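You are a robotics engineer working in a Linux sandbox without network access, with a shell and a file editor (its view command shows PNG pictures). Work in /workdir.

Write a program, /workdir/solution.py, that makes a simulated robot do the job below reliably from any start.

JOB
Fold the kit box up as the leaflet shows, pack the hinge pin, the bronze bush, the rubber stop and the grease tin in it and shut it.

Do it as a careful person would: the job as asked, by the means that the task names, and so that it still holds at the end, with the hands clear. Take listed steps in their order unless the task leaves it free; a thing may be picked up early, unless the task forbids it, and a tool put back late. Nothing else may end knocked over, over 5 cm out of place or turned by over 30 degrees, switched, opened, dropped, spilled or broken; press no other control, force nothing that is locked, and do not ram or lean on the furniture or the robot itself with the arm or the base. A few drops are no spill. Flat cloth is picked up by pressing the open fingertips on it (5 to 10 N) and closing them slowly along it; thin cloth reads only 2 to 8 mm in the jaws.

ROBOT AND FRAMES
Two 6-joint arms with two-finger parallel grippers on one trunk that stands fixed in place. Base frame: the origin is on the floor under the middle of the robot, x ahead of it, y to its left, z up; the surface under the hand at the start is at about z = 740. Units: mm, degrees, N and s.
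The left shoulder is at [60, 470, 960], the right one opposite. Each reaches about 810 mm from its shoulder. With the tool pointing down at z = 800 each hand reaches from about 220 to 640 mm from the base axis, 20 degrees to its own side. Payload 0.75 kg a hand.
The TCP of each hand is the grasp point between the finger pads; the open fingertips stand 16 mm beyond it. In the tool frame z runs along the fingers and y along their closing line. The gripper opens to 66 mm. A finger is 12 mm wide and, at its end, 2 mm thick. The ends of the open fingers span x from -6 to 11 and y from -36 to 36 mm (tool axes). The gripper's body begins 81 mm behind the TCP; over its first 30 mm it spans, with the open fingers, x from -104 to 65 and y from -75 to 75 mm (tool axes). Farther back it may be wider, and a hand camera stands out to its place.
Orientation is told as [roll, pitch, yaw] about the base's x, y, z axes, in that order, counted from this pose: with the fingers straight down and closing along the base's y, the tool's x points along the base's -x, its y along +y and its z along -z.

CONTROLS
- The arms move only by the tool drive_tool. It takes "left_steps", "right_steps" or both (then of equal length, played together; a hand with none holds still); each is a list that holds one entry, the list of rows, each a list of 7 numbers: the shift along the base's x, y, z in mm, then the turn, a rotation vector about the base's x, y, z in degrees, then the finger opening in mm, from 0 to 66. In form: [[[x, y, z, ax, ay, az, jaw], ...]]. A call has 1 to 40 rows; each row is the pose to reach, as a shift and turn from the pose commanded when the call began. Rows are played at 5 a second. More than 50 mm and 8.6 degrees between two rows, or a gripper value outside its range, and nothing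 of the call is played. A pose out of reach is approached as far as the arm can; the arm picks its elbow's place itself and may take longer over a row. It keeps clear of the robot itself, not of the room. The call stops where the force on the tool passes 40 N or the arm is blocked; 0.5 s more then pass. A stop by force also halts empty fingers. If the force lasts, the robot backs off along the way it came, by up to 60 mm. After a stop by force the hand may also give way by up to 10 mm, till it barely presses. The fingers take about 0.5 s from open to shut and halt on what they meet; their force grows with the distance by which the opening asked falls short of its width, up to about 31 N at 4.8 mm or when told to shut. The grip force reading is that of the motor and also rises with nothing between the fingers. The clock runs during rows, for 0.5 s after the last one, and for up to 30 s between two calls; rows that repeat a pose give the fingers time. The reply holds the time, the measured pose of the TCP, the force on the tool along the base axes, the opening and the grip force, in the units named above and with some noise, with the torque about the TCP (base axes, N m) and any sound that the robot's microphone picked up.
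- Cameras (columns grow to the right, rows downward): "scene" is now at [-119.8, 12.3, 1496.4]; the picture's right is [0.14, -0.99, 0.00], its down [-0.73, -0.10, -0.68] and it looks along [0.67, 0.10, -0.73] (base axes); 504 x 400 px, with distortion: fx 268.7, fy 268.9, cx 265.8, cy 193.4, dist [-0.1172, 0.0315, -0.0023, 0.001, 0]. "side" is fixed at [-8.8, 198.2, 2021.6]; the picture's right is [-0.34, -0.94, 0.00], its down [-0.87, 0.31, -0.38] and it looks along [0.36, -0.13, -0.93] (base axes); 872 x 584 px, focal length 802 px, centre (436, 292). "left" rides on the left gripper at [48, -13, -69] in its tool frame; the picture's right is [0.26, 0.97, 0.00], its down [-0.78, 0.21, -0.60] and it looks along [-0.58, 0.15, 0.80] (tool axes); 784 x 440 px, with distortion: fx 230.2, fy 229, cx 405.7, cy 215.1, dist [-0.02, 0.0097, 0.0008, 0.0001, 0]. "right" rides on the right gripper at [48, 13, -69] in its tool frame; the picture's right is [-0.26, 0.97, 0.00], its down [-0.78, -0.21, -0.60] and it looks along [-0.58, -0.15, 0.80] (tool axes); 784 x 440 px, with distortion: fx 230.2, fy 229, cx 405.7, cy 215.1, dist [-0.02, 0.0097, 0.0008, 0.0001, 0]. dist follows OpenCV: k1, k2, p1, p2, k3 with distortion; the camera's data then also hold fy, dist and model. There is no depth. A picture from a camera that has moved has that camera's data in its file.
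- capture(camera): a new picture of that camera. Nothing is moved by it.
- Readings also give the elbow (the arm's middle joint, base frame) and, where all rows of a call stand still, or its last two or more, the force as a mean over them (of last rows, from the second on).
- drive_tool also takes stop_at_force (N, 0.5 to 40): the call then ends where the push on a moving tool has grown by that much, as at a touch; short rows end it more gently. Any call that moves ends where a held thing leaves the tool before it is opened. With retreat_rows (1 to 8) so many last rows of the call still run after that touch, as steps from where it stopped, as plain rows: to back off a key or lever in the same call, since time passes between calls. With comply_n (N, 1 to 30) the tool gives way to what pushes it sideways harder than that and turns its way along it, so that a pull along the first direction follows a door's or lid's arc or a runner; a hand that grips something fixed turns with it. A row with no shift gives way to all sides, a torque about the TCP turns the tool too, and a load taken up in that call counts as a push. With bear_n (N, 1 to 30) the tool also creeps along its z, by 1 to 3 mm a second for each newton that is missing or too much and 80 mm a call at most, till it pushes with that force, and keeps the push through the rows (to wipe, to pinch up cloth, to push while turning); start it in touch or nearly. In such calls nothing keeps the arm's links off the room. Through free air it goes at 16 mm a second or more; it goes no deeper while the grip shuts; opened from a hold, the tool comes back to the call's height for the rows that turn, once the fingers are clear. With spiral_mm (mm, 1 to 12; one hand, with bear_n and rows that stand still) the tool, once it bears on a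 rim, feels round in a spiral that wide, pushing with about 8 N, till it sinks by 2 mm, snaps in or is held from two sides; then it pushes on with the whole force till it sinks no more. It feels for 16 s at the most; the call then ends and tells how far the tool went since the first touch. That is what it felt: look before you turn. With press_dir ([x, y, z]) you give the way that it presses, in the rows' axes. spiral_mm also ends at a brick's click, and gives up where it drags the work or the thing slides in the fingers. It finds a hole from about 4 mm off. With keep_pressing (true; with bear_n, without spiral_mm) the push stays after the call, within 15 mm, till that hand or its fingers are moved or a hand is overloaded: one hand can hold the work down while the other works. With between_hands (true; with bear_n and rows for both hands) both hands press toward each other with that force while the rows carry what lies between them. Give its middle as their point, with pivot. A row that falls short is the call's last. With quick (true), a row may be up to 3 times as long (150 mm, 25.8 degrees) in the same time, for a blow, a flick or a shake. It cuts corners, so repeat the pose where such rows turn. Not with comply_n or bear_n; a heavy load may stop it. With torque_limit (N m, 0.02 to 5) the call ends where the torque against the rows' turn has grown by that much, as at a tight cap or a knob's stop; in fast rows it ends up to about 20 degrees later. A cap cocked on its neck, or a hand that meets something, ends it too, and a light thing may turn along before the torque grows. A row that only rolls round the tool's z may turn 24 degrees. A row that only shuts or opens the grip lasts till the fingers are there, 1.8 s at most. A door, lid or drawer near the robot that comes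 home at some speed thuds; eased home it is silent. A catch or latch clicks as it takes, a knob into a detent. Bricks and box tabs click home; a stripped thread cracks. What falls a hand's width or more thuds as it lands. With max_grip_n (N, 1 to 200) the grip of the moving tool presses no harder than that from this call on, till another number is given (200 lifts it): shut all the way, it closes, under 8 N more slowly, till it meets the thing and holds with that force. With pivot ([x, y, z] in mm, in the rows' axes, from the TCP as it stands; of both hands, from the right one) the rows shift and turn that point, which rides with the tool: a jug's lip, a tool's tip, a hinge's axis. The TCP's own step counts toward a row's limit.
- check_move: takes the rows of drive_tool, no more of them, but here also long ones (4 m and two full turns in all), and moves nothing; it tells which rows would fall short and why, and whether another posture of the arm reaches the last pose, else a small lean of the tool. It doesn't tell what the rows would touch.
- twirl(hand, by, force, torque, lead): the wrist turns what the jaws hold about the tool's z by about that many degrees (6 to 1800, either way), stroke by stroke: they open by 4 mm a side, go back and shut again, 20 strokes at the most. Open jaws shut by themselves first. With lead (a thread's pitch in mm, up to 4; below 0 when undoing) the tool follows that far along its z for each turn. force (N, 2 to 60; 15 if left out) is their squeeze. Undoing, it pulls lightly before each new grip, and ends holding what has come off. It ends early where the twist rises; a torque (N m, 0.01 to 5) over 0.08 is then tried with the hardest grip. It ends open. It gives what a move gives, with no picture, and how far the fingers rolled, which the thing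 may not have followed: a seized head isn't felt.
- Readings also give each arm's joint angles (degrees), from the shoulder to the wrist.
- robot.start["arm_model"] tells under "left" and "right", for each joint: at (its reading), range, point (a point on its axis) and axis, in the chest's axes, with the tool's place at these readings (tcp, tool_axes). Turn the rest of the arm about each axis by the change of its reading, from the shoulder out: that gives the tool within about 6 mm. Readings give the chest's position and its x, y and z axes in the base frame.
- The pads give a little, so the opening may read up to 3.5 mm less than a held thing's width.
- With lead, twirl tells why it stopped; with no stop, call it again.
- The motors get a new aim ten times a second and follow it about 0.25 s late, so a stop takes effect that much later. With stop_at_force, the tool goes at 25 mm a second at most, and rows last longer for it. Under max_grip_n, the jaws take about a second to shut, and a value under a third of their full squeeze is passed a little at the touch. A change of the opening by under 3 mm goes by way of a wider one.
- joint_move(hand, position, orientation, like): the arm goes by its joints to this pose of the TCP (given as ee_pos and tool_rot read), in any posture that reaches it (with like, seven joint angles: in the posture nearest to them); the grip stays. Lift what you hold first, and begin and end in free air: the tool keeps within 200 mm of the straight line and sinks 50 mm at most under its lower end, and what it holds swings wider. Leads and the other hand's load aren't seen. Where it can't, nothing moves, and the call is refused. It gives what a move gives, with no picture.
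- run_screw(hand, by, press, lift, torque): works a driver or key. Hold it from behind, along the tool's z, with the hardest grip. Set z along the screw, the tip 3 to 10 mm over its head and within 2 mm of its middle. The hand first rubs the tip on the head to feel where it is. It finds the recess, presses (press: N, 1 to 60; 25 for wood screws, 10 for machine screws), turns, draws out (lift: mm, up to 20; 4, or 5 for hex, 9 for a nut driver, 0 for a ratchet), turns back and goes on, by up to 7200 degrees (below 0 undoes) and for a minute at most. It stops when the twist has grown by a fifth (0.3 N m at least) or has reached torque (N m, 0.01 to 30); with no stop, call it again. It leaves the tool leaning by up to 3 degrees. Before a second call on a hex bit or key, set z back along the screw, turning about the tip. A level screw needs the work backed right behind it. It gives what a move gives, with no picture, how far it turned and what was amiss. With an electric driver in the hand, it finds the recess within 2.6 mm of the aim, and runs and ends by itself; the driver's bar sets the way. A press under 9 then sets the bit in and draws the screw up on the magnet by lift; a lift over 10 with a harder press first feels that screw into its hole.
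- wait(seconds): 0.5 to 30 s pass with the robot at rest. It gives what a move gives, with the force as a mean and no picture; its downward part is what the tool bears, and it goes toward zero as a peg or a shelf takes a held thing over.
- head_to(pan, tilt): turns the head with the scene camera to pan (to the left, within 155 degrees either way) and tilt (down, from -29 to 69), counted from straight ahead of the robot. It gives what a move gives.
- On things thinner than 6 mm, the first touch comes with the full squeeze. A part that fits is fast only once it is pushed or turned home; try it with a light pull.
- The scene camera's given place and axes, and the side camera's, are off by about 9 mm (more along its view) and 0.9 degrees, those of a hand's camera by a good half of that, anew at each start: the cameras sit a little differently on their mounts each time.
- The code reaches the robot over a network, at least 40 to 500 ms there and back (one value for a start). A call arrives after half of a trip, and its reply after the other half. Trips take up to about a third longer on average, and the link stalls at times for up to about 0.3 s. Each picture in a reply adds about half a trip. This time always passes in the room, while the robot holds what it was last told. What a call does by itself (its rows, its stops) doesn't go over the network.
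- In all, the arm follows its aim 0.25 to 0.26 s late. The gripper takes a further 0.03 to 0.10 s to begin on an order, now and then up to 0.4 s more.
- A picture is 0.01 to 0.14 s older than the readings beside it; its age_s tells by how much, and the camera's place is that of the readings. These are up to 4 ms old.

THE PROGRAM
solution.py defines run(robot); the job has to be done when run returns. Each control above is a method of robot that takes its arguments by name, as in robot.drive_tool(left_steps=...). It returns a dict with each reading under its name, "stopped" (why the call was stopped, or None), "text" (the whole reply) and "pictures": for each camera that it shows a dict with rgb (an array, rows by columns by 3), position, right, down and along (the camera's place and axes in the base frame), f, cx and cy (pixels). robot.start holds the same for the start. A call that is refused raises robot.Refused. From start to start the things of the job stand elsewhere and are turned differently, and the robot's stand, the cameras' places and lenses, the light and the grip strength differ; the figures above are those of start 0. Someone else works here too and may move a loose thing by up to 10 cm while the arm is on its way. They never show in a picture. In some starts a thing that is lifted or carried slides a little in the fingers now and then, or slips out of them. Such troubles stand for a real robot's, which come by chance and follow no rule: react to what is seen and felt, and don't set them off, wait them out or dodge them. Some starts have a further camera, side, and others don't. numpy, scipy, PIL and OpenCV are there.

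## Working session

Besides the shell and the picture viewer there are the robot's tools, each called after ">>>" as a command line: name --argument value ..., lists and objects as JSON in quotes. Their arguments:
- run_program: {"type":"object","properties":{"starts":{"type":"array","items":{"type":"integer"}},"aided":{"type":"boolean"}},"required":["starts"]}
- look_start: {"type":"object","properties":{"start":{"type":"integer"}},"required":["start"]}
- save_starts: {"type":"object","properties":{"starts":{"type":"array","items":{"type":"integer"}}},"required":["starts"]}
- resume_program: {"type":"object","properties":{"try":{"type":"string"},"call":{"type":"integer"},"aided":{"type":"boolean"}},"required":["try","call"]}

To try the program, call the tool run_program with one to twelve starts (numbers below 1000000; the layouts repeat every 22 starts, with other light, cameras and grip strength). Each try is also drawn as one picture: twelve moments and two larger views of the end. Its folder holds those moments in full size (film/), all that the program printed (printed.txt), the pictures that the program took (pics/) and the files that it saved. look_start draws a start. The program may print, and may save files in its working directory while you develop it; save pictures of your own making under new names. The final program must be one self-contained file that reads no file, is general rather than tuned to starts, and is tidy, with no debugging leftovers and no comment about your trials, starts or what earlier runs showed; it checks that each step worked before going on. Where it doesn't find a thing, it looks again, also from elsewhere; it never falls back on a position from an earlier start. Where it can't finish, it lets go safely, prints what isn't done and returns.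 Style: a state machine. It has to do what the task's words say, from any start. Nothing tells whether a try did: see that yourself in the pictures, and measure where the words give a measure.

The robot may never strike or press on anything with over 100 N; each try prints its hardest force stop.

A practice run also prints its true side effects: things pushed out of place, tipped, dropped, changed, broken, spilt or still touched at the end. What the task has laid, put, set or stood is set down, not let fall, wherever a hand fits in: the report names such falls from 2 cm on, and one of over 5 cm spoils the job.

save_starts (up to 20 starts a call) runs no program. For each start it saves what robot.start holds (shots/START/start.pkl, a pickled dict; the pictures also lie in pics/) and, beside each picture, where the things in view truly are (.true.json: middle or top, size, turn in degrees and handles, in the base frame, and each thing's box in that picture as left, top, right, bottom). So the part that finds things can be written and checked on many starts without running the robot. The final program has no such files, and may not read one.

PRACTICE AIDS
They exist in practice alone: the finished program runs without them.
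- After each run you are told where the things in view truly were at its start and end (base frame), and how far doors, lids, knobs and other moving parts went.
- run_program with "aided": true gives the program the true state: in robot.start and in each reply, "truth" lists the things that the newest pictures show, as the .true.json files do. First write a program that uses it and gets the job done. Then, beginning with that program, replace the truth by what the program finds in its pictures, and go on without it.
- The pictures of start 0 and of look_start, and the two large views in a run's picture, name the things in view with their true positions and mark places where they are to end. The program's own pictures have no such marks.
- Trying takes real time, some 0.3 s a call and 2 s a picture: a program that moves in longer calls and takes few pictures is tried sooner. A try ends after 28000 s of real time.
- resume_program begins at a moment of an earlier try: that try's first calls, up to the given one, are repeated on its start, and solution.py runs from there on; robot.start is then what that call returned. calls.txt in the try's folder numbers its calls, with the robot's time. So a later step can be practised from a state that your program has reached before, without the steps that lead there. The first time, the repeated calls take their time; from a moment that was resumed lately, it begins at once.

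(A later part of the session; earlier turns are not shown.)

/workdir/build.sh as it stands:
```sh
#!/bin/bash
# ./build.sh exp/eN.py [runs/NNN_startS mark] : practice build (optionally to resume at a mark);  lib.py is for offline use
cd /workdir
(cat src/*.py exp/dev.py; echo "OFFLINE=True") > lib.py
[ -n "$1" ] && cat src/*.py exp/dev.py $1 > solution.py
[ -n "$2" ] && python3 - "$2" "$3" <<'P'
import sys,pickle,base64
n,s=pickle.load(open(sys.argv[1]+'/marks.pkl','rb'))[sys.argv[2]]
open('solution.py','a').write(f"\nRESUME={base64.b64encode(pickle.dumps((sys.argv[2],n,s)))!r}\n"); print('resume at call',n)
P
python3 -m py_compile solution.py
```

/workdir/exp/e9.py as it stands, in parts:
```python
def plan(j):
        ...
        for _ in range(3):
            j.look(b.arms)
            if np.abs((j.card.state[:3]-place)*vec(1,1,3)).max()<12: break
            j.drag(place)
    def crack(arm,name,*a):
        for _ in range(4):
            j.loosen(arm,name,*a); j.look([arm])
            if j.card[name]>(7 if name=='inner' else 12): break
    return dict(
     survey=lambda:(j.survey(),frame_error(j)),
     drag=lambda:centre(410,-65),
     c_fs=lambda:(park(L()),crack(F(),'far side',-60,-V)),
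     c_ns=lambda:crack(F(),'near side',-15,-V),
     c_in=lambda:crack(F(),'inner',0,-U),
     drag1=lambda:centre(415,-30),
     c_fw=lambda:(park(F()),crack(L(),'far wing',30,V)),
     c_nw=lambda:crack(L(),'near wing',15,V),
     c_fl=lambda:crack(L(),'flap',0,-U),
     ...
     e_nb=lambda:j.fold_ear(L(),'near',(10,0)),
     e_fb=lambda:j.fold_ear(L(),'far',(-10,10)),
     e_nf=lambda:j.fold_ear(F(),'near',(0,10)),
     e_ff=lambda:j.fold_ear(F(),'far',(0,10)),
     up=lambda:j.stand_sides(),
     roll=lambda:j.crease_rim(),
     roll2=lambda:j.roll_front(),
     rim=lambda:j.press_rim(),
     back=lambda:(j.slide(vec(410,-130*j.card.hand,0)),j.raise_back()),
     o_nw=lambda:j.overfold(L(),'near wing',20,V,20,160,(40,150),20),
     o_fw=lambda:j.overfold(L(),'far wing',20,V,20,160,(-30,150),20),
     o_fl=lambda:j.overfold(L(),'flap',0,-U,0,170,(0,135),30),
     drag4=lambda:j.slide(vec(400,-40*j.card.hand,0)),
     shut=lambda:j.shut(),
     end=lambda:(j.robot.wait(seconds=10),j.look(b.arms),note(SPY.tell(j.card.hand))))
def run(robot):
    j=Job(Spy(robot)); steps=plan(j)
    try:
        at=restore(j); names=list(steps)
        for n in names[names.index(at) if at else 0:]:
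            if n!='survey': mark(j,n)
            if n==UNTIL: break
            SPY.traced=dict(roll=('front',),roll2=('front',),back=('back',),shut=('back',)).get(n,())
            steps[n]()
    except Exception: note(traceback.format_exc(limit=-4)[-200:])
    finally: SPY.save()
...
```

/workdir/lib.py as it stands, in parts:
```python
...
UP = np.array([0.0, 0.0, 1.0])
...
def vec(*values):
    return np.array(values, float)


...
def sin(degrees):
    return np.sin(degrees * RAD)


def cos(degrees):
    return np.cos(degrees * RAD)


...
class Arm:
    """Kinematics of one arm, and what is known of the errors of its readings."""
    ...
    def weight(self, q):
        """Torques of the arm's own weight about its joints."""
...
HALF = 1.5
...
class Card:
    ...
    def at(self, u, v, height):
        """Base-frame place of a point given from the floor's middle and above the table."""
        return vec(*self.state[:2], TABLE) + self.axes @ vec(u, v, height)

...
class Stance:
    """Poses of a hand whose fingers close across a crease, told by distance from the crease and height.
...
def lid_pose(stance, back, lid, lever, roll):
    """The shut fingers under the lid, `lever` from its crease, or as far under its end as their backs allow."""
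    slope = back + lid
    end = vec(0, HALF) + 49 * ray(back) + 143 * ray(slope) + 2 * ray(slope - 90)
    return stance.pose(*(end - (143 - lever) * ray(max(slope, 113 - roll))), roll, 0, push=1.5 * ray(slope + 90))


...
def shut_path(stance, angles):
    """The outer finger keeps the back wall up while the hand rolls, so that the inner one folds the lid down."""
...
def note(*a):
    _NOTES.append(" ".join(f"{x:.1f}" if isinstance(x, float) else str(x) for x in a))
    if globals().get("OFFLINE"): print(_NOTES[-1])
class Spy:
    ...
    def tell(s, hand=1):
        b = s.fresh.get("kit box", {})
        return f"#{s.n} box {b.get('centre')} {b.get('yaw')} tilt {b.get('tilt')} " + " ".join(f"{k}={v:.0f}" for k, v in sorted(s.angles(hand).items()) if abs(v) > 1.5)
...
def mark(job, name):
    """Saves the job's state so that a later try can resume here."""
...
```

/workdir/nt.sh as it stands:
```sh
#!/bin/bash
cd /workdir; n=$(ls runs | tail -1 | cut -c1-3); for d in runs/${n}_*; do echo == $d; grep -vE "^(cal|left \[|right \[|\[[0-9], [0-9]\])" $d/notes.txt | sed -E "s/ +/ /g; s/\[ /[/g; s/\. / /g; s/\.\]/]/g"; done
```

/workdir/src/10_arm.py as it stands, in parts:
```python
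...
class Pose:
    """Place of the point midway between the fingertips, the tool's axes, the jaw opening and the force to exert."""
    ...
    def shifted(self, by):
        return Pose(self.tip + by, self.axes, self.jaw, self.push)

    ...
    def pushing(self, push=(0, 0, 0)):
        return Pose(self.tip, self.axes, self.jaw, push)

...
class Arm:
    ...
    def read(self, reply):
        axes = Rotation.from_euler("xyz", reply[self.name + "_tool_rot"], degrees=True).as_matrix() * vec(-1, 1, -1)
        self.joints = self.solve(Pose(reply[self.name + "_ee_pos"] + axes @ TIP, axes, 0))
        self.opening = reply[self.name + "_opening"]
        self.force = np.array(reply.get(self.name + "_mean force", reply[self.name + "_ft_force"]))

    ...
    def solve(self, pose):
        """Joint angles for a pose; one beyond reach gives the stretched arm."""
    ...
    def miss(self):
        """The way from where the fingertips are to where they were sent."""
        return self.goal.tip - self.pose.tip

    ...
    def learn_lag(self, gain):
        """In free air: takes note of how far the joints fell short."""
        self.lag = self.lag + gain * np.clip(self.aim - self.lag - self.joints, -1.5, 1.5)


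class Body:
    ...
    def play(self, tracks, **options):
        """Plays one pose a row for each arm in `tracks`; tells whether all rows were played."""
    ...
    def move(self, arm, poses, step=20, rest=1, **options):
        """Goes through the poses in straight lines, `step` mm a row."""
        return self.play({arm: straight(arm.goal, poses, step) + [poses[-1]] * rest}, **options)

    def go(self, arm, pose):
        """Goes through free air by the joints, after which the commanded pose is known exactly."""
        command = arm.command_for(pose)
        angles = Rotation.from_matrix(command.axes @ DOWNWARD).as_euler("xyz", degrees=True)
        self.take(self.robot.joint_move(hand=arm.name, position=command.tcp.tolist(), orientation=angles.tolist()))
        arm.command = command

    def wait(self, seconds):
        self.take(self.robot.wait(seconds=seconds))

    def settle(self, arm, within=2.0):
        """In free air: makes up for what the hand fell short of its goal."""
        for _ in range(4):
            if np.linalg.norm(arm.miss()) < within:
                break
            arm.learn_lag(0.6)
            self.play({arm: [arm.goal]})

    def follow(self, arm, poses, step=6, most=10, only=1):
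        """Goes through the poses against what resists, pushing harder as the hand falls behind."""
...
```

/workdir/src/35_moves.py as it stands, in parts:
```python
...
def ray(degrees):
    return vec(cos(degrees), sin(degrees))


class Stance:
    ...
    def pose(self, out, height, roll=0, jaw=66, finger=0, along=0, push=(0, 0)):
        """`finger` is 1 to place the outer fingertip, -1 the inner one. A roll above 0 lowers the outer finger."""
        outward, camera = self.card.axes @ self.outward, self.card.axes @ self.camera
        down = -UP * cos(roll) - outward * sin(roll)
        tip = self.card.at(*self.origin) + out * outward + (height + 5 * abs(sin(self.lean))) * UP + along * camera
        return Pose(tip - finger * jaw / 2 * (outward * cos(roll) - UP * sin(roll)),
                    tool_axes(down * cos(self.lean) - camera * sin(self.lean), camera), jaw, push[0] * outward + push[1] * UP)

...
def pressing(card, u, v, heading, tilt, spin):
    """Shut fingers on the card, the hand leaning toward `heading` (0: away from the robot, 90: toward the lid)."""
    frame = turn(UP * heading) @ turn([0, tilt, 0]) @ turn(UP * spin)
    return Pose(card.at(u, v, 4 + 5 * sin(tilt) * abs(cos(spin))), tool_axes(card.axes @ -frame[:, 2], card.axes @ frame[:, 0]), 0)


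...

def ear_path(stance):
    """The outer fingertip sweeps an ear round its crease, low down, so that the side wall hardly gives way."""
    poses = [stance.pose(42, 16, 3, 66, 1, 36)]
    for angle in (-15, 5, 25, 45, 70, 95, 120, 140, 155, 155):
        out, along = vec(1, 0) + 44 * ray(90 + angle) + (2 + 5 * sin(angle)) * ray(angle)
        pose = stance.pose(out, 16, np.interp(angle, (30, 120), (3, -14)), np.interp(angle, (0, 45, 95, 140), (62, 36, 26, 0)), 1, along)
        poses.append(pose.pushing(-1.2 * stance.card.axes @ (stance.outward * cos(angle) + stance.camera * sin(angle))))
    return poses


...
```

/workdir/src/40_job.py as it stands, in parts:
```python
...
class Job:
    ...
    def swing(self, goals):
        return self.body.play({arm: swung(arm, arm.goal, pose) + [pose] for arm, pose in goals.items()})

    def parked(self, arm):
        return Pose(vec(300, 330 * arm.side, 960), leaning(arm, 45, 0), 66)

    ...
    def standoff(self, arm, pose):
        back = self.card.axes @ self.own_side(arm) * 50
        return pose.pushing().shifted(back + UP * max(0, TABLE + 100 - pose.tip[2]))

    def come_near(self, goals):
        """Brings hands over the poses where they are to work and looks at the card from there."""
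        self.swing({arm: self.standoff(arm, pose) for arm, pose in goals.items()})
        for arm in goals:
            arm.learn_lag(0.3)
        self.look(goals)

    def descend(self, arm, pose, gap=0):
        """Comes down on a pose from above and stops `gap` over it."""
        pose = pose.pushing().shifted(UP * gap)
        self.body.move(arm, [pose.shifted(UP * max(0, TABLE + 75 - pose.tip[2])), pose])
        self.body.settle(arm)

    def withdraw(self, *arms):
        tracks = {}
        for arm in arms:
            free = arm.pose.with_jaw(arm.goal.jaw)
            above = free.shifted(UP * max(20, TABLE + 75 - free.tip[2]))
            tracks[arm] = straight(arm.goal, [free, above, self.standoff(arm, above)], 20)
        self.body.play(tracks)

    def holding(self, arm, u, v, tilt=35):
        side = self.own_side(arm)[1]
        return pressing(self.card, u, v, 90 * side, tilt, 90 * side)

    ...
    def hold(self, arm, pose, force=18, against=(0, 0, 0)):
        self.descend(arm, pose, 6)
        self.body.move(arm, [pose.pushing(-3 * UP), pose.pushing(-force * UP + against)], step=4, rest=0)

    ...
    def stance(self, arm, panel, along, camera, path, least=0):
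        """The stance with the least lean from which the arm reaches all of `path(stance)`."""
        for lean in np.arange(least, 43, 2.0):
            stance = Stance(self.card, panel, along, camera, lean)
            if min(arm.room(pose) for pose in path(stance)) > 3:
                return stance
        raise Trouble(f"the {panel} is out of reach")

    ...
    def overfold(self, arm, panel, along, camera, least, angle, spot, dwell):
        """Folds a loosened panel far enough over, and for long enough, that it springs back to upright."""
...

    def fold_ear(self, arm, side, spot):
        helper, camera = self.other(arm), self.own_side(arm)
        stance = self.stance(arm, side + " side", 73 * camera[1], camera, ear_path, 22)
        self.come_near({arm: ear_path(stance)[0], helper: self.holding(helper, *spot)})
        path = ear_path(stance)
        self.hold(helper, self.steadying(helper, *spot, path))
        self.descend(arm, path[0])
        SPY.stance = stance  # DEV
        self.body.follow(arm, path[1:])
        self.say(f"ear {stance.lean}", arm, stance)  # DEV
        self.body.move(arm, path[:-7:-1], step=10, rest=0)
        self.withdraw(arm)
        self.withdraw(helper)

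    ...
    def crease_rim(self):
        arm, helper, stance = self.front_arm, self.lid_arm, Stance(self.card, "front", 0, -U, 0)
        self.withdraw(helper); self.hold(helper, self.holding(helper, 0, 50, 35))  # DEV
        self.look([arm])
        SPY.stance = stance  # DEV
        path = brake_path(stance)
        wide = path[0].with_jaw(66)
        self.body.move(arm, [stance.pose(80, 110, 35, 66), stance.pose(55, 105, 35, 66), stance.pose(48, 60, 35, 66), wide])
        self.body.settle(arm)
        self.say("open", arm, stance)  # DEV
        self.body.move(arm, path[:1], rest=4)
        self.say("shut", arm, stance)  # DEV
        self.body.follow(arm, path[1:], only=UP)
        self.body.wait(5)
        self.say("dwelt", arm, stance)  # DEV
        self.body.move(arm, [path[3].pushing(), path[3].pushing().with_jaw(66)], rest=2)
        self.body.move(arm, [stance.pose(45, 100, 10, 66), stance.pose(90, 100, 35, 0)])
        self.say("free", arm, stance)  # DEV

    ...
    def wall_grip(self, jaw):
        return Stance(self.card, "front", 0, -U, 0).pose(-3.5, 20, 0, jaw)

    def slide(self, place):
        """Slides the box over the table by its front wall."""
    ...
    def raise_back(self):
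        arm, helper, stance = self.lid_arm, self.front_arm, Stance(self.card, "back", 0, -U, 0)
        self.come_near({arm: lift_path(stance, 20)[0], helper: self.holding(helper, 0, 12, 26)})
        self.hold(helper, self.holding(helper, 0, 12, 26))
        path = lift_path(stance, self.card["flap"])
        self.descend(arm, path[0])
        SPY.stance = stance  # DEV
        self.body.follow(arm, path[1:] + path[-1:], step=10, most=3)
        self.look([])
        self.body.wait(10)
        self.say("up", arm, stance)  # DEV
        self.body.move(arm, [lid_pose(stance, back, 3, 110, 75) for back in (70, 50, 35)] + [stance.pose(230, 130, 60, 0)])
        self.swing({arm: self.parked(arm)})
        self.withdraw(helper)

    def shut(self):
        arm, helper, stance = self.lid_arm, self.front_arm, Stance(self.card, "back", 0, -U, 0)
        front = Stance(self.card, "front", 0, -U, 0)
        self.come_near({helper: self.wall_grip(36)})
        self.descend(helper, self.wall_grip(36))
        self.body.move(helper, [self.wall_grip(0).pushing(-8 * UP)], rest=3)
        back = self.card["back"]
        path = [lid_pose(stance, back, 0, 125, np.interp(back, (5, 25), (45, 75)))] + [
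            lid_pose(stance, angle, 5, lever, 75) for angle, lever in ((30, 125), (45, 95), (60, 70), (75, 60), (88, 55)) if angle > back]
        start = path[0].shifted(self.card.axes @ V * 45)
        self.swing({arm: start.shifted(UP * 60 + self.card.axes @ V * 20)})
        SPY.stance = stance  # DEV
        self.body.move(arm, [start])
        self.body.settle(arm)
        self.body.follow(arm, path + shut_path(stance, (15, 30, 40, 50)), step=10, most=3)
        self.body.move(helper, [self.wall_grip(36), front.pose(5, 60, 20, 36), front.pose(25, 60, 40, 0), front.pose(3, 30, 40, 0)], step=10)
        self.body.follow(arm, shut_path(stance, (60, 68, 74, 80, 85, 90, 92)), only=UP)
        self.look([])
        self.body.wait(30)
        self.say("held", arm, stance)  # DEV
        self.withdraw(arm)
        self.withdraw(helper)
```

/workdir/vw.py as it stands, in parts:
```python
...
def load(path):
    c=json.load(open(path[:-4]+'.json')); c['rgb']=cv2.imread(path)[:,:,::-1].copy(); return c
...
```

```bash
cd /workdir && python3 - <<'E'
s=open('src/35_moves.py').read()
s=s.replace("def ear_path(stance):","def ear_path(stance, last=155):").replace("140, 155, 155):","140, last, last):")
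open('src/35_moves.py','w').write(s)
s=open('exp/e9.py').read()
s=s.replace("    return dict(\n","""    def ears_more():
        arm=F()
        for s in (-1,1):
            pts=[Pose(j.card.at(s*(91.5-40*sin(a)-4*sin(a-90)),73+40*cos(a)+6*cos(a-90),32),j.wall_grip(0).axes,0) for a in (80,100,125,150,168,168)]
            pts=[Pose(p.tip,pressing(j.card,0,0,-90-25*s,28,-90).axes,0) for p in pts]
            j.come_near({arm:pts[0]}); j.descend(arm,pts[0]); b.follow(arm,pts[1:],most=3); b.wait(8); note(SPY.tell(1,True)); b.move(arm,pts[::-1],step=10); j.withdraw(arm)
    return dict(
""").replace("back=lambda:(j.slide(vec(410,-130*j.card.hand,0)),j.raise_back())","back=lambda:(j.fold_ear(L(),'near',(10,10),167),j.fold_ear(L(),'far',(-10,10),167)),\n     drag3=lambda:j.slide(vec(410,-130*j.card.hand,0))")
open('exp/e9.py','w').write(s)
s=open('src/40_job.py').read()
s=s.replace("def fold_ear(self, arm, side, spot):","def fold_ear(self, arm, side, spot, last=155):").replace("        path = ear_path(stance)\n","        path = ear_path(stance, last)\n").replace('''        self.say(f"ear''','''        self.body.wait(5)
        self.say(f"ear''')
open('src/40_job.py','w').write(s)
E
./build.sh exp/e9.py runs/042_start10 back
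```

```text
resume at call 393
```

>>> resume_program --try "042_start10" --call 393 --aided true

```text
start 10: the program ran to its end; ended at 1036 s after 175 calls; force stops 1, the hardest at 54 N; side effects: kit box front is still touched; kit box inner is still touched; picture: runs/045_start10/film.png
truly, at the start (base frame, mm): kit box middle [398.0, -78.0, 741.0], turned -6.0 degrees; hinge pin middle [347.0, -432.0, 750.0], turned -134.0 degrees; kit box inside top [398.0, -76.0, 743.0], turned -6.0 degrees; bronze bush middle [675.0, -194.0, 750.0], turned -173.0 degrees; rubber stop middle [344.0, 301.0, 750.0], turned -116.0 degrees; grease tin middle [472.0, 345.0, 750.0], turned 21.0 degrees; kit box left lid wing middle [314.0, 132.0, 741.0], turned to 0.0 degrees (shut 90.0, open 0.0); kit box lid middle [419.0, 118.0, 741.0], turned to 0.0 degrees (shut 90.0, open 0.0); kit box left back ear middle [293.0, 34.0, 741.0], turned to 0.0 degrees (shut 90.0, open 0.0); kit box back wall middle [409.0, 23.0, 741.0], turned to -0.0 degrees (shut 90.0, open 0.0); kit box lid flap middle [428.0, 209.0, 741.0], turned to 0.0 degrees (shut 90.0, open 0.0); kit box left front ear middle [272.0, -168.0, 741.0], turned to -0.0 degrees (shut 90.0, open 0.0); kit box front wall middle [388.0, -179.0, 741.0], turned to -0.0 degrees (shut 90.0, open 0.0); kit box wall top middle [385.0, -206.0, 741.0], turned to -0.0 degrees (shut 90.0, open 0.0); kit box left side middle [283.0, -66.0, 741.0], turned to 0.0 degrees (shut 90.0, open 0.0); kit box inner wall middle [382.0, -234.0, 741.0], turned to -0.0 degrees (shut 90.0, open 0.0)
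truly, at the end (base frame, mm): kit box middle [404.0, -39.0, 742.0], turned 0.0 degrees; hinge pin middle [347.0, -432.0, 750.0], turned -134.0 degrees; kit box inside top [404.0, -37.0, 743.0], turned 0.0 degrees; bronze bush middle [675.0, -194.0, 750.0], turned -173.0 degrees; rubber stop middle [335.0, 306.0, 750.0], turned -138.0 degrees; grease tin middle [472.0, 345.0, 750.0], turned 21.0 degrees; kit box inner wall middle [403.0, -109.0, 767.0], turned to 99.1 degrees (shut 90.0, open 0.0); kit box front wall middle [403.0, -116.0, 766.0], turned to 89.6 degrees (shut 90.0, open 0.0); kit box wall top middle [403.0, -112.0, 791.0], turned to 81.3 degrees (shut 90.0, open 0.0); kit box lid flap middle [404.0, 225.0, 761.0], turned to 103.5 degrees (shut 90.0, open 0.0); kit box right side middle [496.0, -39.0, 766.0], turned to 88.8 degrees (shut 90.0, open 0.0); kit box left side middle [312.0, -39.0, 766.0], turned to 88.8 degrees (shut 90.0, open 0.0); kit box lid middle [404.0, 158.0, 741.0], turned to 0.1 degrees (shut 90.0, open 0.0); kit box left lid wing middle [320.0, 162.0, 760.0], turned to 98.9 degrees (shut 90.0, open 0.0); kit box right back ear middle [469.0, 28.0, 767.0], turned to 101.9 degrees (shut 90.0, open 0.0); kit box left back ear middle [339.0, 29.0, 767.0], turned to 100.5 degrees (shut 90.0, open 0.0)
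truly, parts that move: kit box left lid wing turns from 90 (shut) to 0 (open) degrees: 0 at the start, 0 to 164.5 on the way, 98.9 at the end; kit box lid turns from 90 (shut) to 0 (open) degrees: 0 at the start, 0 to 0.9 on the way, 0.1 at the end; kit box left back ear turns from 90 (shut) to 0 (open) degrees: 0 at the start, 0 to 169.9 on the way, 100.5 at the end; kit box back wall turns from 90 (shut) to 0 (open) degrees: -0 at the start, -0.6 to 0.1 on the way, -0.1 at the end; kit box lid flap turns from 90 (shut) to 0 (open) degrees: 0 at the start, 0 to 172 on the way, 103.5 at the end; kit box left front ear turns from 90 (shut) to 0 (open) degrees: -0 at the start, -0 to 90 on the way, 89.6 at the end; kit box front wall turns from 90 (shut) to 0 (open) degrees: -0 at the start, -0 to 90.5 on the way, 89.6 at the end; kit box wall top turns from 90 (shut) to 0 (open) degrees: -0 at the start, -0 to 81.3 on the way, 81.3 at the end
```

```bash
cd /workdir && ./nt.sh
```

```text
== runs/045_start10
== back @393 t=0 #393 box 420,-23,0 fbe=84 fs=90 fw=29 front=90 inner=100 nbe=86 ns=90 rim=79
ear 22.0 [-12 14 -40] j0 m[-0 -2 2] #415 box 420,-22,1 nbe=169 nfe=90 nw=36
ear 22.0 [-11 25 -46] j0 m[-1 4 -9] #439 box 420,-20,1 fbe=172 ffe=90 nbe=101
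== drag3 @442 t=796.4 #442 box 420,-20,1 fbe=102 ffe=90 fs=89 fw=29 front=90 inner=99 ns=89 rim=80
== o_nw @450 t=811.0 #450 box 413,-132,0 ffe=90 fs=89 fw=29 flap=21 front=90 inner=98 ns=89 nw=36 rim=81
over 20.0 [-97 11 -0] j66 m[-3 0 1] #481 box 411,-132,0 nw=164
rest [-73 30 -2] j66 m[-15 3 -3] #482 box 411,-132,0 nw=110
== o_fw @485 t=875.2 #485 box 411,-132,0 fbe=102 fs=89 fw=28 inner=98 nbe=101 ns=89 nw=99 rim=81
over 20.0 [-95 10 2] j66 m[1 -1 2] #512 box 411,-132,0 fw=163
rest [-61 38 -9] j66 m[3 10 -11] #513 box 411,-132,0 fw=98
== o_fl @516 t=936.5 #516 box 411,-132,0 fbe=102 fs=89 fw=98 inner=98 nbe=101 ns=89 nw=99 rim=81
over 0.0 [-95 10 1] j66 m[1 1 -1] #544 box 412,-131,0 flap=172
rest [-87 28 0] j66 m[-1 25 2] #545 box 412,-132,-1 flap=137
== drag4 @548 t=1007.5 #548 box 412,-132,-1 fbe=102 fs=89 fw=98 front=90 inner=98 nbe=101 ns=89 rim=81
== shut @560 t=1024.8 #560 box 404,-41,0 fbe=102 fs=89 flap=104 front=90 inner=98 nbe=101 ns=89 nw=99 rim=81
 !call 568: stopped in row 5 (left hand): the force on the tool passed its limit at 54 N (the readings are from after the stop); the commanded pose is now the measured one
f reach' in r['text']): raise RuntimeError('stop')
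 ^^^^^^^^^^^^^^^^^^^^^^^^^^
RuntimeError: stop
```

```bash
cd /workdir && python3 - <<'E'
s=open('src/35_moves.py').read()
s=s.replace("(height + 5 * abs(sin(self.lean))) * UP","(max(height, 1) + 5 * abs(sin(self.lean))) * UP")
open('src/35_moves.py','w').write(s)
s=open('src/40_job.py').read()
s=s.replace('''        back = self.card["back"]
''','''        def grip(slope, jaw):  # DEV
            return stance.pose(*(vec(0, HALF) + 192 * ray(slope) + 22 * ray(100 + slope / 2)), -10 - slope / 2, jaw, push=2 * ray(slope + 30) * (slope > 0))  # DEV
        self.come_near({arm: grip(0, 40)}); self.descend(arm, grip(0, 40)); self.body.move(arm, [grip(0, 0)], rest=3)  # DEV
        self.body.move(arm, [grip(a, 0) for a in range(5, 51, 5)]); self.look([]); self.say("lifted", arm, stance)  # DEV
        self.body.move(arm, [grip(35, 0), grip(20, 0), grip(20, 40).pushing(), grip(20, 40).pushing().shifted(UP * 50)]); self.swing({arm: self.parked(arm)}); self.look([])  # DEV
        back = self.card["back"]
''')
open('src/40_job.py','w').write(s)
E
./build.sh exp/e9.py runs/045_start10 shut
```

```text
resume at call 560
```

>>> resume_program --try "045_start10" --call 560 --aided true

```text
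start 10: the program ran to its end; ended at 1136 s after 54 calls; force stops 0; side effects: kit box lid is still touched; picture: runs/046_start10/film.png
truly, at the start (base frame, mm): kit box middle [398.0, -78.0, 741.0], turned -6.0 degrees; hinge pin middle [347.0, -432.0, 750.0], turned -134.0 degrees; kit box inside top [398.0, -76.0, 743.0], turned -6.0 degrees; bronze bush middle [675.0, -194.0, 750.0], turned -173.0 degrees; rubber stop middle [344.0, 301.0, 750.0], turned -116.0 degrees; grease tin middle [472.0, 345.0, 750.0], turned 21.0 degrees; kit box left lid wing middle [314.0, 132.0, 741.0], turned to 0.0 degrees (shut 90.0, open 0.0); kit box lid middle [419.0, 118.0, 741.0], turned to 0.0 degrees (shut 90.0, open 0.0); kit box left back ear middle [293.0, 34.0, 741.0], turned to 0.0 degrees (shut 90.0, open 0.0); kit box back wall middle [409.0, 23.0, 741.0], turned to -0.0 degrees (shut 90.0, open 0.0); kit box lid flap middle [428.0, 209.0, 741.0], turned to 0.0 degrees (shut 90.0, open 0.0); kit box left front ear middle [272.0, -168.0, 741.0], turned to -0.0 degrees (shut 90.0, open 0.0); kit box front wall middle [388.0, -179.0, 741.0], turned to -0.0 degrees (shut 90.0, open 0.0); kit box wall top middle [385.0, -206.0, 741.0], turned to -0.0 degrees (shut 90.0, open 0.0); kit box left side middle [283.0, -66.0, 741.0], turned to 0.0 degrees (shut 90.0, open 0.0); kit box inner wall middle [382.0, -234.0, 741.0], turned to -0.0 degrees (shut 90.0, open 0.0)
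truly, at the end (base frame, mm): kit box middle [443.0, -45.0, 741.0], turned -11.0 degrees; hinge pin middle [347.0, -432.0, 750.0], turned -134.0 degrees; kit box inside top [443.0, -43.0, 743.0], turned -11.0 degrees; bronze bush middle [675.0, -194.0, 750.0], turned -173.0 degrees; rubber stop middle [335.0, 306.0, 750.0], turned -138.0 degrees; grease tin middle [470.0, 307.0, 750.0], turned 25.0 degrees; kit box lid middle [457.0, 32.0, 814.0], turned to 108.4 degrees (shut 90.0, open 0.0); kit box lid flap middle [446.0, -28.0, 859.0], turned to 85.2 degrees (shut 90.0, open 0.0); kit box right lid wing middle [535.0, 1.0, 806.0], turned to 105.6 degrees (shut 90.0, open 0.0); kit box wall top middle [429.0, -117.0, 791.0], turned to 78.3 degrees (shut 90.0, open 0.0); kit box back wall middle [461.0, 53.0, 750.0], turned to 19.8 degrees (shut 90.0, open 0.0); kit box front wall middle [429.0, -120.0, 766.0], turned to 89.6 degrees (shut 90.0, open 0.0); kit box left lid wing middle [374.0, 31.0, 806.0], turned to 106.7 degrees (shut 90.0, open 0.0); kit box inner wall middle [430.0, -114.0, 768.0], turned to 100.6 degrees (shut 90.0, open 0.0); kit box right back ear middle [529.0, -11.0, 766.0], turned to 151.8 degrees (shut 90.0, open 0.0); kit box left back ear middle [374.0, 18.0, 766.0], turned to 150.3 degrees (shut 90.0, open 0.0)
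truly, parts that move: kit box left lid wing turns from 90 (shut) to 0 (open) degrees: 0 at the start, 0 to 164.5 on the way, 106.7 at the end; kit box lid turns from 90 (shut) to 0 (open) degrees: 0 at the start, 0 to 129.6 on the way, 108.4 at the end; kit box left back ear turns from 90 (shut) to 0 (open) degrees: 0 at the start, 0 to 169.9 on the way, 150.3 at the end; kit box back wall turns from 90 (shut) to 0 (open) degrees: -0 at the start, -0.6 to 35.1 on the way, 19.8 at the end; kit box lid flap turns from 90 (shut) to 0 (open) degrees: 0 at the start, 0 to 172 on the way, 85.2 at the end; kit box left front ear turns from 90 (shut) to 0 (open) degrees: -0 at the start, -0 to -0 on the way, -0 at the end; kit box front wall turns from 90 (shut) to 0 (open) degrees: -0 at the start, -0 to 90.5 on the way, 89.6 at the end; kit box wall top turns from 90 (shut) to 0 (open) degrees: -0 at the start, -0 to 81.4 on the way, 78.3 at the end
```

```bash
cd /workdir && ./nt.sh
```

```text
== runs/046_start10
== shut @560 t=0 #560 box 404,-41,0 fbe=102 fs=89 flap=104 front=90 inner=98 nbe=101 ns=89 nw=99 rim=81
lifted [116 161 -10] j2 m[-22 9 5] #578 box 409,-43,-3 fw=98 flap=67 lid=36
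  [188 3 -5] j0 m[-5 -3 -2] p[0 -0 1] #589 box 412,-43,-4 flap=85 lid=17
  [140 89 -1] j0 m[-1 7 6] p[-1 -1 0] #590 box 411,-43,-4 lid=27
  [94 99 -5] j0 m[-5 3 8] p[-2 1 2] #591 box 411,-43,-3 TILT 1 back=20 lid=37
  [54 100 -8] j0 m[-8 2 7] p[-2 0 2] #592 box 411,-43,-3 back=23 lid=58
  [24 99 -9] j0 m[-9 1 8] p[-2 0 2] #593 box 411,-43,-3 lid=79
  [1 97 -9] j0 m[-9 -1 8] p[-2 0 1] #594 box 411,-43,-3 back=30 fbe=133 lid=87
  [-4 50 -10] j62 m[-10 5 -12] p[-2 2 1] #595 box 411,-43,-3 back=17 fbe=165 fw=107 lid=127 nw=108
  [-4 50 -11] j63 m[-11 5 -12] p[-2 2 -1] #596 box 411,-43,-3 
  [-5 50 -12] j63 m[-12 6 -13] p[-2 2 -2] #597 box 411,-43,-3 
  [-6 50 -13] j63 m[-12 6 -14] p[-2 2 -3] #598 box 411,-43,-3 back=20
  [-4 51 -22] j64 m[-21 5 -15] p[0 0 -3] #600 box 419,-43,-4 back=18 fbe=164 fw=110 nw=110
  [-3 50 -22] j63 m[-21 4 -14] p[0 0 -12] #601 box 419,-43,-4 
  [-3 49 -23] j64 m[-22 4 -13] p[0 0 -13] #602 box 419,-43,-4 back=21 fw=112
  [-7 49 -23] j64 m[-22 7 -14] p[0 0 -13] #603 box 419,-43,-4 back=26 fbe=168 nw=112
  [-9 48 -23] j65 m[-22 9 -13] p[0 0 -13] #604 box 419,-42,-4 back=30 fbe=170 fw=113
  [-9 48 -23] j66 m[-22 11 -13] p[0 0 -13] #605 box 419,-42,-4 back=34 fbe=172 nw=114
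  [-9 49 -24] j66 m[-22 11 -15] p[0 0 -13] #606 box 419,-42,-4 fw=115
held [-69 64 -14] j66 m[-23 10 -12] #609 box 420,-41,-5 fw=132 inner=101 lid=130 nw=133 rim=78
== end @611 t=1124.0 #611 box 443,-44,-11 back=20 fbe=154 fw=106 flap=85 front=90 inner=101 lid=110 nbe=152 nw=107 rim=78
#614 box 443,-45,-11 back=20 fbe=152 fw=106 flap=85 front=90 inner=101 lid=108 nbe=150 nw=107 rim=78
```

```bash
cd /workdir && python3 - <<'E'
s=open('src/40_job.py').read()
i=s.index('        def grip(slope'); k=s.index('        back = self.card["back"]')
s=s[:i]+s[k:]
s=s.replace("self.body.follow(arm, path + shut_path(stance, (15, 30, 40, 50)), step=10, most=3)","self.body.follow(arm, path + shut_path(stance, (15, 30, 40, 50)), step=10, most=6)").replace("85, 90, 92)), only=UP)","85, 90, 92)))").replace("path[1:] + path[-1:], step=10, most=3)","path[1:] + path[-1:], step=10, most=5)")
open('src/40_job.py','w').write(s)
s=open('exp/e9.py').read()
s=s.replace("o_nw=lambda:j.overfold(L(),'near wing',20,V,20,160,(40,150),20),","o_nw=lambda:j.raise_back(),\n     o_nw2=lambda:j.overfold(L(),'near wing',20,V,20,160,(40,150),10),").replace("(-30,150),20)","(-30,150),10)").replace("(0,135),30)","(0,135),20)").replace("back=('back',)","o_nw=('back',)")
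open('exp/e9.py','w').write(s)
E
./build.sh exp/e9.py runs/045_start10 o_nw
```

```text
resume at call 450
```

>>> resume_program --try "045_start10" --call 450 --aided true

```text
start 10: the program ran to its end; ended at 1133 s after 171 calls; force stops 0; side effects: kit box lid is still touched; picture: runs/047_start10/film.png
truly, at the start (base frame, mm): kit box middle [398.0, -78.0, 741.0], turned -6.0 degrees; hinge pin middle [347.0, -432.0, 750.0], turned -134.0 degrees; kit box inside top [398.0, -76.0, 743.0], turned -6.0 degrees; bronze bush middle [675.0, -194.0, 750.0], turned -173.0 degrees; rubber stop middle [344.0, 301.0, 750.0], turned -116.0 degrees; grease tin middle [472.0, 345.0, 750.0], turned 21.0 degrees; kit box left lid wing middle [314.0, 132.0, 741.0], turned to 0.0 degrees (shut 90.0, open 0.0); kit box lid middle [419.0, 118.0, 741.0], turned to 0.0 degrees (shut 90.0, open 0.0); kit box left back ear middle [293.0, 34.0, 741.0], turned to 0.0 degrees (shut 90.0, open 0.0); kit box back wall middle [409.0, 23.0, 741.0], turned to -0.0 degrees (shut 90.0, open 0.0); kit box lid flap middle [428.0, 209.0, 741.0], turned to 0.0 degrees (shut 90.0, open 0.0); kit box left front ear middle [272.0, -168.0, 741.0], turned to -0.0 degrees (shut 90.0, open 0.0); kit box front wall middle [388.0, -179.0, 741.0], turned to -0.0 degrees (shut 90.0, open 0.0); kit box wall top middle [385.0, -206.0, 741.0], turned to -0.0 degrees (shut 90.0, open 0.0); kit box left side middle [283.0, -66.0, 741.0], turned to 0.0 degrees (shut 90.0, open 0.0); kit box inner wall middle [382.0, -234.0, 741.0], turned to -0.0 degrees (shut 90.0, open 0.0)
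truly, at the end (base frame, mm): kit box middle [436.0, -46.0, 741.0], turned -7.0 degrees; hinge pin middle [347.0, -432.0, 750.0], turned -134.0 degrees; kit box inside top [436.0, -45.0, 743.0], turned -7.0 degrees; bronze bush middle [675.0, -194.0, 750.0], turned -173.0 degrees; rubber stop middle [335.0, 306.0, 750.0], turned -138.0 degrees; grease tin middle [472.0, 345.0, 750.0], turned 21.0 degrees; kit box lid middle [445.0, 30.0, 813.0], turned to 110.3 degrees (shut 90.0, open 0.0); kit box lid flap middle [438.0, -28.0, 851.0], turned to 103.4 degrees (shut 90.0, open 0.0); kit box right lid wing middle [524.0, 4.0, 804.0], turned to 107.1 degrees (shut 90.0, open 0.0); kit box wall top middle [426.0, -119.0, 791.0], turned to 78.5 degrees (shut 90.0, open 0.0); kit box back wall middle [448.0, 53.0, 750.0], turned to 19.7 degrees (shut 90.0, open 0.0); kit box left lid wing middle [362.0, 24.0, 804.0], turned to 105.8 degrees (shut 90.0, open 0.0); kit box front wall middle [426.0, -123.0, 766.0], turned to 89.6 degrees (shut 90.0, open 0.0); kit box inner wall middle [427.0, -116.0, 768.0], turned to 100.5 degrees (shut 90.0, open 0.0); kit box right back ear middle [520.0, -8.0, 766.0], turned to 152.4 degrees (shut 90.0, open 0.0); kit box left back ear middle [362.0, 12.0, 766.0], turned to 154.1 degrees (shut 90.0, open 0.0)
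truly, parts that move: kit box left lid wing turns from 90 (shut) to 0 (open) degrees: 0 at the start, 0 to 160.8 on the way, 105.8 at the end; kit box lid turns from 90 (shut) to 0 (open) degrees: 0 at the start, 0 to 129.5 on the way, 110.3 at the end; kit box left back ear turns from 90 (shut) to 0 (open) degrees: 0 at the start, 0 to 169.9 on the way, 154.1 at the end; kit box back wall turns from 90 (shut) to 0 (open) degrees: -0 at the start, -0.4 to 35.3 on the way, 19.7 at the end; kit box lid flap turns from 90 (shut) to 0 (open) degrees: 0 at the start, 0 to 172 on the way, 103.4 at the end; kit box left front ear turns from 90 (shut) to 0 (open) degrees: -0 at the start, -0 to -0 on the way, -0 at the end; kit box front wall turns from 90 (shut) to 0 (open) degrees: -0 at the start, -0 to 90.5 on the way, 89.6 at the end; kit box wall top turns from 90 (shut) to 0 (open) degrees: -0 at the start, -0 to 81.5 on the way, 78.5 at the end
```

```bash
cd /workdir && ./nt.sh
```

```text
== runs/047_start10
== o_nw @450 t=0 #450 box 413,-132,0 fs=89 fw=29 flap=21 front=90 inner=98 ns=89 nw=36 rim=81
  [239 1 8] j0 m[8 -13 2] p[0 0 0] #464 box 413,-132,0 fbe=102 ffe=90 nbe=101
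  [229 8 6] j0 m[6 -9 3] p[3 -4 -1] #465 box 413,-132,0 
  [216 39 6] j0 m[6 -8 6] p[3 -4 -1] #466 box 413,-132,0 flap=43
  [191 77 3] j0 m[3 -2 9] p[3 -5 -0] #467 box 413,-133,0 back=12 flap=27
  [168 114 -6] j0 m[-6 2 6] p[3 -4 3] #468 box 413,-133,0 back=23
  [156 112 -5] j0 m[-5 -4 1] p[-1 1 6] #469 box 413,-133,0 back=25 flap=24 lid=15
  [113 106 4] j0 m[4 2 5] p[-2 0 6] #470 box 413,-133,0 back=15 flap=22 lid=40
  [82 108 -3] j0 m[-3 -2 7] p[-1 0 5] #471 box 413,-133,0 back=20 lid=48
  [48 116 -5] j0 m[-5 -2 11] p[-2 1 5] #472 box 413,-133,0 back=24 lid=64
  [18 118 -5] j0 m[-5 -1 16] p[-2 1 4] #473 box 413,-133,0 back=29 lid=76
  [-9 116 -7] j0 m[-7 -2 19] p[-2 2 3] #474 box 413,-133,0 lid=90
  [-10 115 -7] j0 m[-7 -2 19] p[-2 2 3] #475 box 413,-133,0 
up [-9 115 -7] j0 m[-7 -1 20] #478 box 413,-134,0 lid=92
== o_nw2 @481 t=867.0 #481 box 413,-134,0 back=12 fbe=102 fs=89 front=90 inner=98 lid=50 nbe=101 ns=89 nw=36 rim=81
over 20.0 [-97 11 1] j66 m[-3 -0 1] #509 box 414,-117,0 TILT 34 back=9 lid=25 nw=161
rest [-62 22 -4] j66 m[-4 4 5] #510 box 414,-117,0 TILT 34 nw=97
== o_fw @513 t=918.4 #513 box 417,-132,2 back=8 fbe=102 fs=89 fw=28 flap=22 lid=34 nbe=100 ns=89 nw=97 rim=81
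over 20.0 [-96 10 2] j66 m[2 -1 2] #540 box 417,-128,1 TILT 20 fw=165 lid=11 nbe=98
rest [-59 29 -1] j66 m[1 2 -2] #541 box 417,-128,1 TILT 20 fw=99
== o_fl @544 t=969.0 #544 box 416,-133,1 back=8 fbe=102 fs=89 fw=99 flap=22 lid=19 nbe=98 ns=89 nw=97 rim=81
over 0.0 [-95 9 -1] j66 m[-1 1 -1] #572 box 416,-133,1 TILT 8 flap=172 lid=0
rest [-83 21 3] j66 m[2 21 9] #573 box 416,-133,1 TILT 8 flap=137
== drag4 @576 t=1030.4 #576 box 416,-134,1 back=9 fbe=102 fs=89 fw=99 front=90 inner=98 lid=10 nbe=98 ns=89 rim=81
== shut @584 t=1043.8 #584 box 402,-45,0 back=8 fbe=101 fs=89 flap=104 front=90 inner=98 nbe=98 ns=89 nw=97 rim=81
  [187 6 -1] j0 m[-1 -5 6] p[-0 -0 1] #596 box 402,-41,0 
  [140 93 -5] j0 m[-5 6 2] p[-0 -1 5] #597 box 402,-41,0 lid=29
  [95 100 -7] j0 m[-7 2 7] p[-3 2 5] #598 box 402,-41,0 back=18 lid=43
  [56 95 -8] j0 m[-8 -1 12] p[-3 2 4] #599 box 402,-41,0 back=21 lid=63
  [26 92 -9] j0 m[-9 -1 16] p[-3 2 4] #600 box 402,-41,0 back=24 lid=82
  [1 91 -11] j0 m[-11 -0 15] p[-3 2 3] #601 box 403,-42,0 back=33 fbe=143 fw=104 lid=90 nw=102
  [-2 46 -13] j62 m[-13 4 -8] p[-3 4 2] #602 box 403,-42,-1 back=29 fbe=170 fw=107 lid=127 nw=106
  [-2 47 -14] j63 m[-14 4 -9] p[-4 5 -0] #603 box 403,-42,-1 
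  [-2 47 -15] j63 m[-15 4 -10] p[-4 5 -1] #604 box 403,-42,-1 
  [-3 47 -16] j63 m[-15 4 -10] p[-4 5 -2] #605 box 403,-42,-1 
  [-4 48 -24] j64 m[-23 5 -12] p[0 0 -3] #607 box 411,-44,-1 fw=109 nw=109
  [3 47 -24] j64 m[-24 -2 -11] p[-6 8 -2] #608 box 411,-44,-1 back=18 fbe=164
  [1 48 -25] j64 m[-24 0 -12] p[-7 7 -3] #609 box 412,-44,-1 back=21
  [-1 47 -24] j65 m[-23 2 -12] p[-7 7 -4] #610 box 411,-44,-1 back=27 fbe=168 fw=110 nw=110
  [-4 48 -24] j64 m[-23 5 -13] p[-7 7 -4] #611 box 411,-44,-1 back=31 fbe=171
  [-4 48 -23] j66 m[-22 6 -13] p[-7 7 -4] #612 box 410,-43,-1 back=35
  [-4 49 -23] j66 m[-22 6 -15] p[-7 7 -5] #613 box 410,-43,-1 fw=113 nw=113
held [-68 63 -12] j66 m[-21 6 -12] #616 box 409,-43,-1 fw=133 inner=100 lid=130 nw=133 rim=79
== end @618 t=1120.9 #618 box 436,-45,-7 back=20 fbe=154 fw=107 flap=103 front=90 inner=100 lid=112 nbe=156 nw=106 rim=78
#621 box 436,-46,-7 back=20 fbe=152 fw=107 flap=103 front=90 inner=100 lid=110 nbe=154 nw=106 rim=78
```

```bash
cd /workdir && python3 -c "
from lib import *
np.set_printoptions(precision=1)
st=pickle.load(open('shots/13/start.pkl','rb')); A=Arm('left',st)
C=pickle.load(open('runs/047_start10/calls.pkl','rb'))
for c in C:
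    a=c['left']
    if 451<=a['n']<=481 and a['n'] not in range(454,460): print(a['n'],a['q'].round(),'miss',(a['aim']-a['lag']-a['q']),'lag',a['lag'],'s',a['s'].round(),'w',A.weight(a['q'])[1:])
" | sed -E "s/ +/ /g; s/\[ /[/g; s/\. / /g"
```

```text
451 [15 15 121 60 42 -26.] miss [-1.7 5 -5.4 1 5.8 -1.9] lag [1.4 -1.4 8.4 -1.7 -8.2 -0.9] s [-1 -1 1 1 1 1.] w [6 3.2 -0.3 -0.1 0.1]
460 [21 32 118 76 33 -41.] miss [-0.4 4.4 -5.6 0.9 5.1 -0.8] lag [0.4 -0.1 7.1 -0.5 -6.9 -2 ] s [-1 1 -1 1 1 -1.] w [6.8 2.4 -0.2 -0.2 0.1]
461 [21 33 117 77 34 -42.] miss [-0.2 3.5 -4.9 -0 4.3 0.2] lag [0.1 0.8 6.2 0.1 -6 -2.5] s [-1 1 -1 1 1 -1.] w [6.9 2.4 -0.2 -0.3 0.1]
462 [21 33 117 78 35 -42.] miss [-0.2 2.8 -4.3 -0.5 3.6 0.4] lag [0 1.7 5.3 0.1 -5.1 -2.4] s [-1 1 -1 1 1 -0.] w [6.9 2.4 -0.2 -0.3 0.1]
463 [21 34 116 78 36 -42.] miss [-0.1 1.9 -3.4 -0.1 2.9 -0.3] lag [-0.1 2.6 4.4 -0.2 -4.2 -2.1] s [-1 1 -1 -1 1 1.] w [7 2.4 -0.2 -0.3 0.1]
464 [23 35 114 78 35 -40.] miss [0.1 2 -3.4 -0.1 2.8 -0.3] lag [-0.1 2.6 4.4 -0.2 -4.2 -2.1] s [1 1 -1 1 -1 1.] w [7.1 2.5 -0.2 -0.3 0.1]
465 [23 35 114 80 36 -41.] miss [0.4 1.4 -3 0.4 2.8 -0.3] lag [-0.1 2.6 4.4 -0.2 -4.2 -2.1] s [1 -1 -1 1 1 -1.] w [7.2 2.5 -0.2 -0.3 0.1]
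466 [20 35 116 93 46 -52.] miss [0.3 1.5 -3.2 -0.2 3.5 -1.1] lag [-0.1 2.6 4.4 -0.2 -4.2 -2.1] s [-1 -1 1 1 1 -1.] w [7.1 2.5 -0.3 -0.5 0.1]
467 [20 36 116 105 59 -60.] miss [-0.4 1.2 -3.2 -2 4.2 -0.9] lag [-0.1 2.6 4.4 -0.2 -4.2 -2.1] s [-1 1 1 1 1 -1.] w [7.1 2.4 -0.3 -0.7 0.1]
468 [22 34 114 109 61 -58.] miss [-0.6 0.7 -2.2 -2.5 5.1 -1 ] lag [-0.1 2.6 4.4 -0.2 -4.2 -2.1] s [1 -1 -1 1 1 1.] w [7.3 2.7 -0.3 -0.7 0.1]
469 [24 36 113 111 61 -58.] miss [0 1 -2.5 -2.8 4.6 -1 ] lag [-0.1 2.6 4.4 -0.2 -4.2 -2.1] s [1 1 -1 1 1 -0.] w [7.4 2.7 -0.3 -0.7 0.1]
470 [29 38 109 114 58 -58.] miss [-0.5 0.6 -2.6 -2.9 4.8 0.1] lag [-0.1 2.6 4.4 -0.2 -4.2 -2.1] s [1 1 -1 1 -1 1.] w [7.7 2.9 -0.3 -0.7 0.1]
471 [33 40 103 116 55 -55.] miss [0 0.1 -2.1 -2.5 4.7 0.3] lag [-0.1 2.6 4.4 -0.2 -4.2 -2.1] s [1 1 -1 1 -1 1.] w [8.1 3.1 -0.3 -0.7 0.1]
472 [37 41 98 116 50 -51.] miss [0.1 -0.1 -1.7 -2.1 5.6 0.7] lag [-0.1 2.6 4.4 -0.2 -4.2 -2.1] s [1 1 -1 1 -1 1.] w [8.4 3.4 -0.3 -0.6 0.1]
473 [40 43 92 115 47 -47.] miss [0.1 -0.5 -1.2 -1.6 5.8 0.3] lag [-0.1 2.6 4.4 -0.2 -4.2 -2.1] s [1 1 -1 -0 -1 1.] w [8.8 3.6 -0.3 -0.6 0.1]
474 [42 46 87 115 44 -45.] miss [0.2 -0.9 -0.9 -1.8 5.5 0.7] lag [-0.1 2.6 4.4 -0.2 -4.2 -2.1] s [1 1 -1 -1 -1 1.] w [9.1 3.7 -0.3 -0.6 0.1]
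475 [42 46 87 115 44 -45.] miss [0 -0.9 -0.8 -1.8 5.8 0.7] lag [-0.1 2.6 4.4 -0.2 -4.2 -2.1] s [1 1 -1 -1 -1 1.] w [9.1 3.7 -0.3 -0.6 0.1]
478 [42 46 86 115 44 -45.] miss [-0 -1 -0.6 -1.8 5.8 0.7] lag [-0.1 2.6 4.4 -0.2 -4.2 -2.1] s [1 1 -1 -1 -1 1.] w [9.2 3.7 -0.3 -0.6 0.1]
479 [16 24 116 87 54 -43.] miss [-0.6 0.3 -1.5 -1.6 3.7 -1.4] lag [-0.1 2.6 4.4 -0.2 -4.2 -2.1] s [-1 -1 1 -1 -1 1.] w [6.8 3 -0.4 -0.5 0.1]
480 [27 -9 114 9 75 -22.] miss [2.7 -3.2 4.6 -4.3 -2.6 6 ] lag [-0.1 2.6 4.4 -0.2 -4.2 -2.1] s [1 -1 1 -1 1 1.] w [4.3 4 -0.2 0.1 0 ]
481 [27 -9 114 9 75 -22.] miss [2.6 -3.2 4.6 -4.1 -2.7 5.9] lag [-0.1 2.6 4.4 -0.2 -4.2 -2.1] s [1 -1 1 -1 1 1.] w [4.3 4 -0.2 0.1 0 ]
```

```bash
cd /workdir && python3 - <<'E'
s=open('src/10_arm.py').read()
s=s.replace('''        """In free air: takes note of how far the joints fell short."""
        self.lag = self.lag + gain * np.clip(self.aim - self.lag - self.joints, -1.5, 1.5)''','''        """In free air: takes note of how far the joints fell short."""
        self.lag = np.clip(self.lag + gain * np.clip(self.aim - self.lag - self.joints, -1, 1), -1, 1)''')
s=s.replace('''            arm.learn_lag(0.6)
            self.play({arm: [arm.goal]})''','''            short = 0.7 * arm.miss()
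            arm.command = arm.command.shifted(-short)
            arm.aim = arm.aim - arm.solve(arm.goal) + arm.solve(arm.goal.shifted(-short))
            self.play({arm: [arm.goal]})''')
open('src/10_arm.py','w').write(s)
s=open('src/40_job.py').read()
s=s.replace('''self.standoff(arm, above)], 20)
        self.body.play(tracks)
''','''self.standoff(arm, above)], 20)
        self.body.play(tracks)
        for arm in arms:
            self.body.go(arm, arm.goal)
''')
i=s.index('    def shut(self)')
s=s[:i]+'''    def shut(self):
        arm, helper, stance = self.lid_arm, self.front_arm, Stance(self.card, "back", 0, -U, 0)
        front = Stance(self.card, "front", 0, -U, 0)
        for a in self.body.arms: a.lag[:] = 0; self.body.go(a, a.goal)  # DEV
        self.come_near({helper: self.wall_grip(36)})
        self.hold(helper, self.holding(helper, 0, 0, 30))
        back = self.card["back"]
        path = [lid_pose(stance, back, 0, 125, np.interp(back, (5, 25), (45, 75)))] + [
            lid_pose(stance, angle, lid, 128, 70) for angle, lid in ((18, 15), (22, 35), (25, 55), (25, 75))]
        start = path[0].shifted(self.card.axes @ V * 45)
        self.swing({arm: start.shifted(UP * 60 + self.card.axes @ V * 20)})
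        SPY.stance = stance  # DEV
        self.body.move(arm, [start])
        self.body.settle(arm)
        self.body.follow(arm, path, step=10, most=4)
        self.body.wait(5)
        self.body.move(arm, [path[2], stance.pose(170, 90, 60, 0), stance.pose(110, 8, 42, 0)])
        self.body.settle(arm)
        self.withdraw(helper)
        self.descend(helper, self.wall_grip(36))
        self.body.move(helper, [self.wall_grip(0).pushing(-8 * UP)], rest=3)
        self.look([]); mark(self, "shut2")  # DEV

    def shut2(self):
        arm, helper, stance = self.lid_arm, self.front_arm, Stance(self.card, "back", 0, -U, 0)
        front = Stance(self.card, "front", 0, -U, 0)
        SPY.stance = stance  # DEV
        self.body.follow(arm, [stance.pose(70, 4, 42, 0), stance.pose(50, 3, 42, 0)] + [
            stance.pose(*(vec(0, HALF) + 40 * ray(a) + 3 * ray(a - 90)), r, 0, push=5 * ray(a + 90) * min(1, a / 30)) for a, r in ((8, 42), (25, 50), (40, 58), (55, 62), (70, 62))], step=8)
        self.body.move(helper, [self.wall_grip(36), front.pose(5, 60, 20, 36), front.pose(25, 60, 40, 0), front.pose(3, 25, 40, 0)], step=10)
        self.body.follow(arm, [stance.pose(3, 38, 62, 0, push=(-4, 0))] + shut_path(stance, (45, 55, 62, 68, 74, 80, 85, 90, 92)))
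        self.look([])
        self.body.wait(30)
        self.say("held", arm, stance)  # DEV
        self.body.move(arm, [stance.pose(15, 60, 50, 66, 1), stance.pose(70, 90, 60, 66, 1)], step=6)
        self.withdraw(arm)
        self.withdraw(helper)
'''
open('src/40_job.py','w').write(s)
s=open('exp/e9.py').read()
s=s.replace("shut=lambda:j.shut(),","shut=lambda:j.shut(),\n     shut2=lambda:j.shut2(),").replace("shut=('back',)","shut=('back',),shut2=('back',)")
open('exp/e9.py','w').write(s)
E
sed -i 's/self.look(\[\]); mark(self, "shut2")  # DEV/self.look([])/' src/40_job.py
./build.sh exp/e9.py runs/047_start10 shut
```

```text
resume at call 584
```

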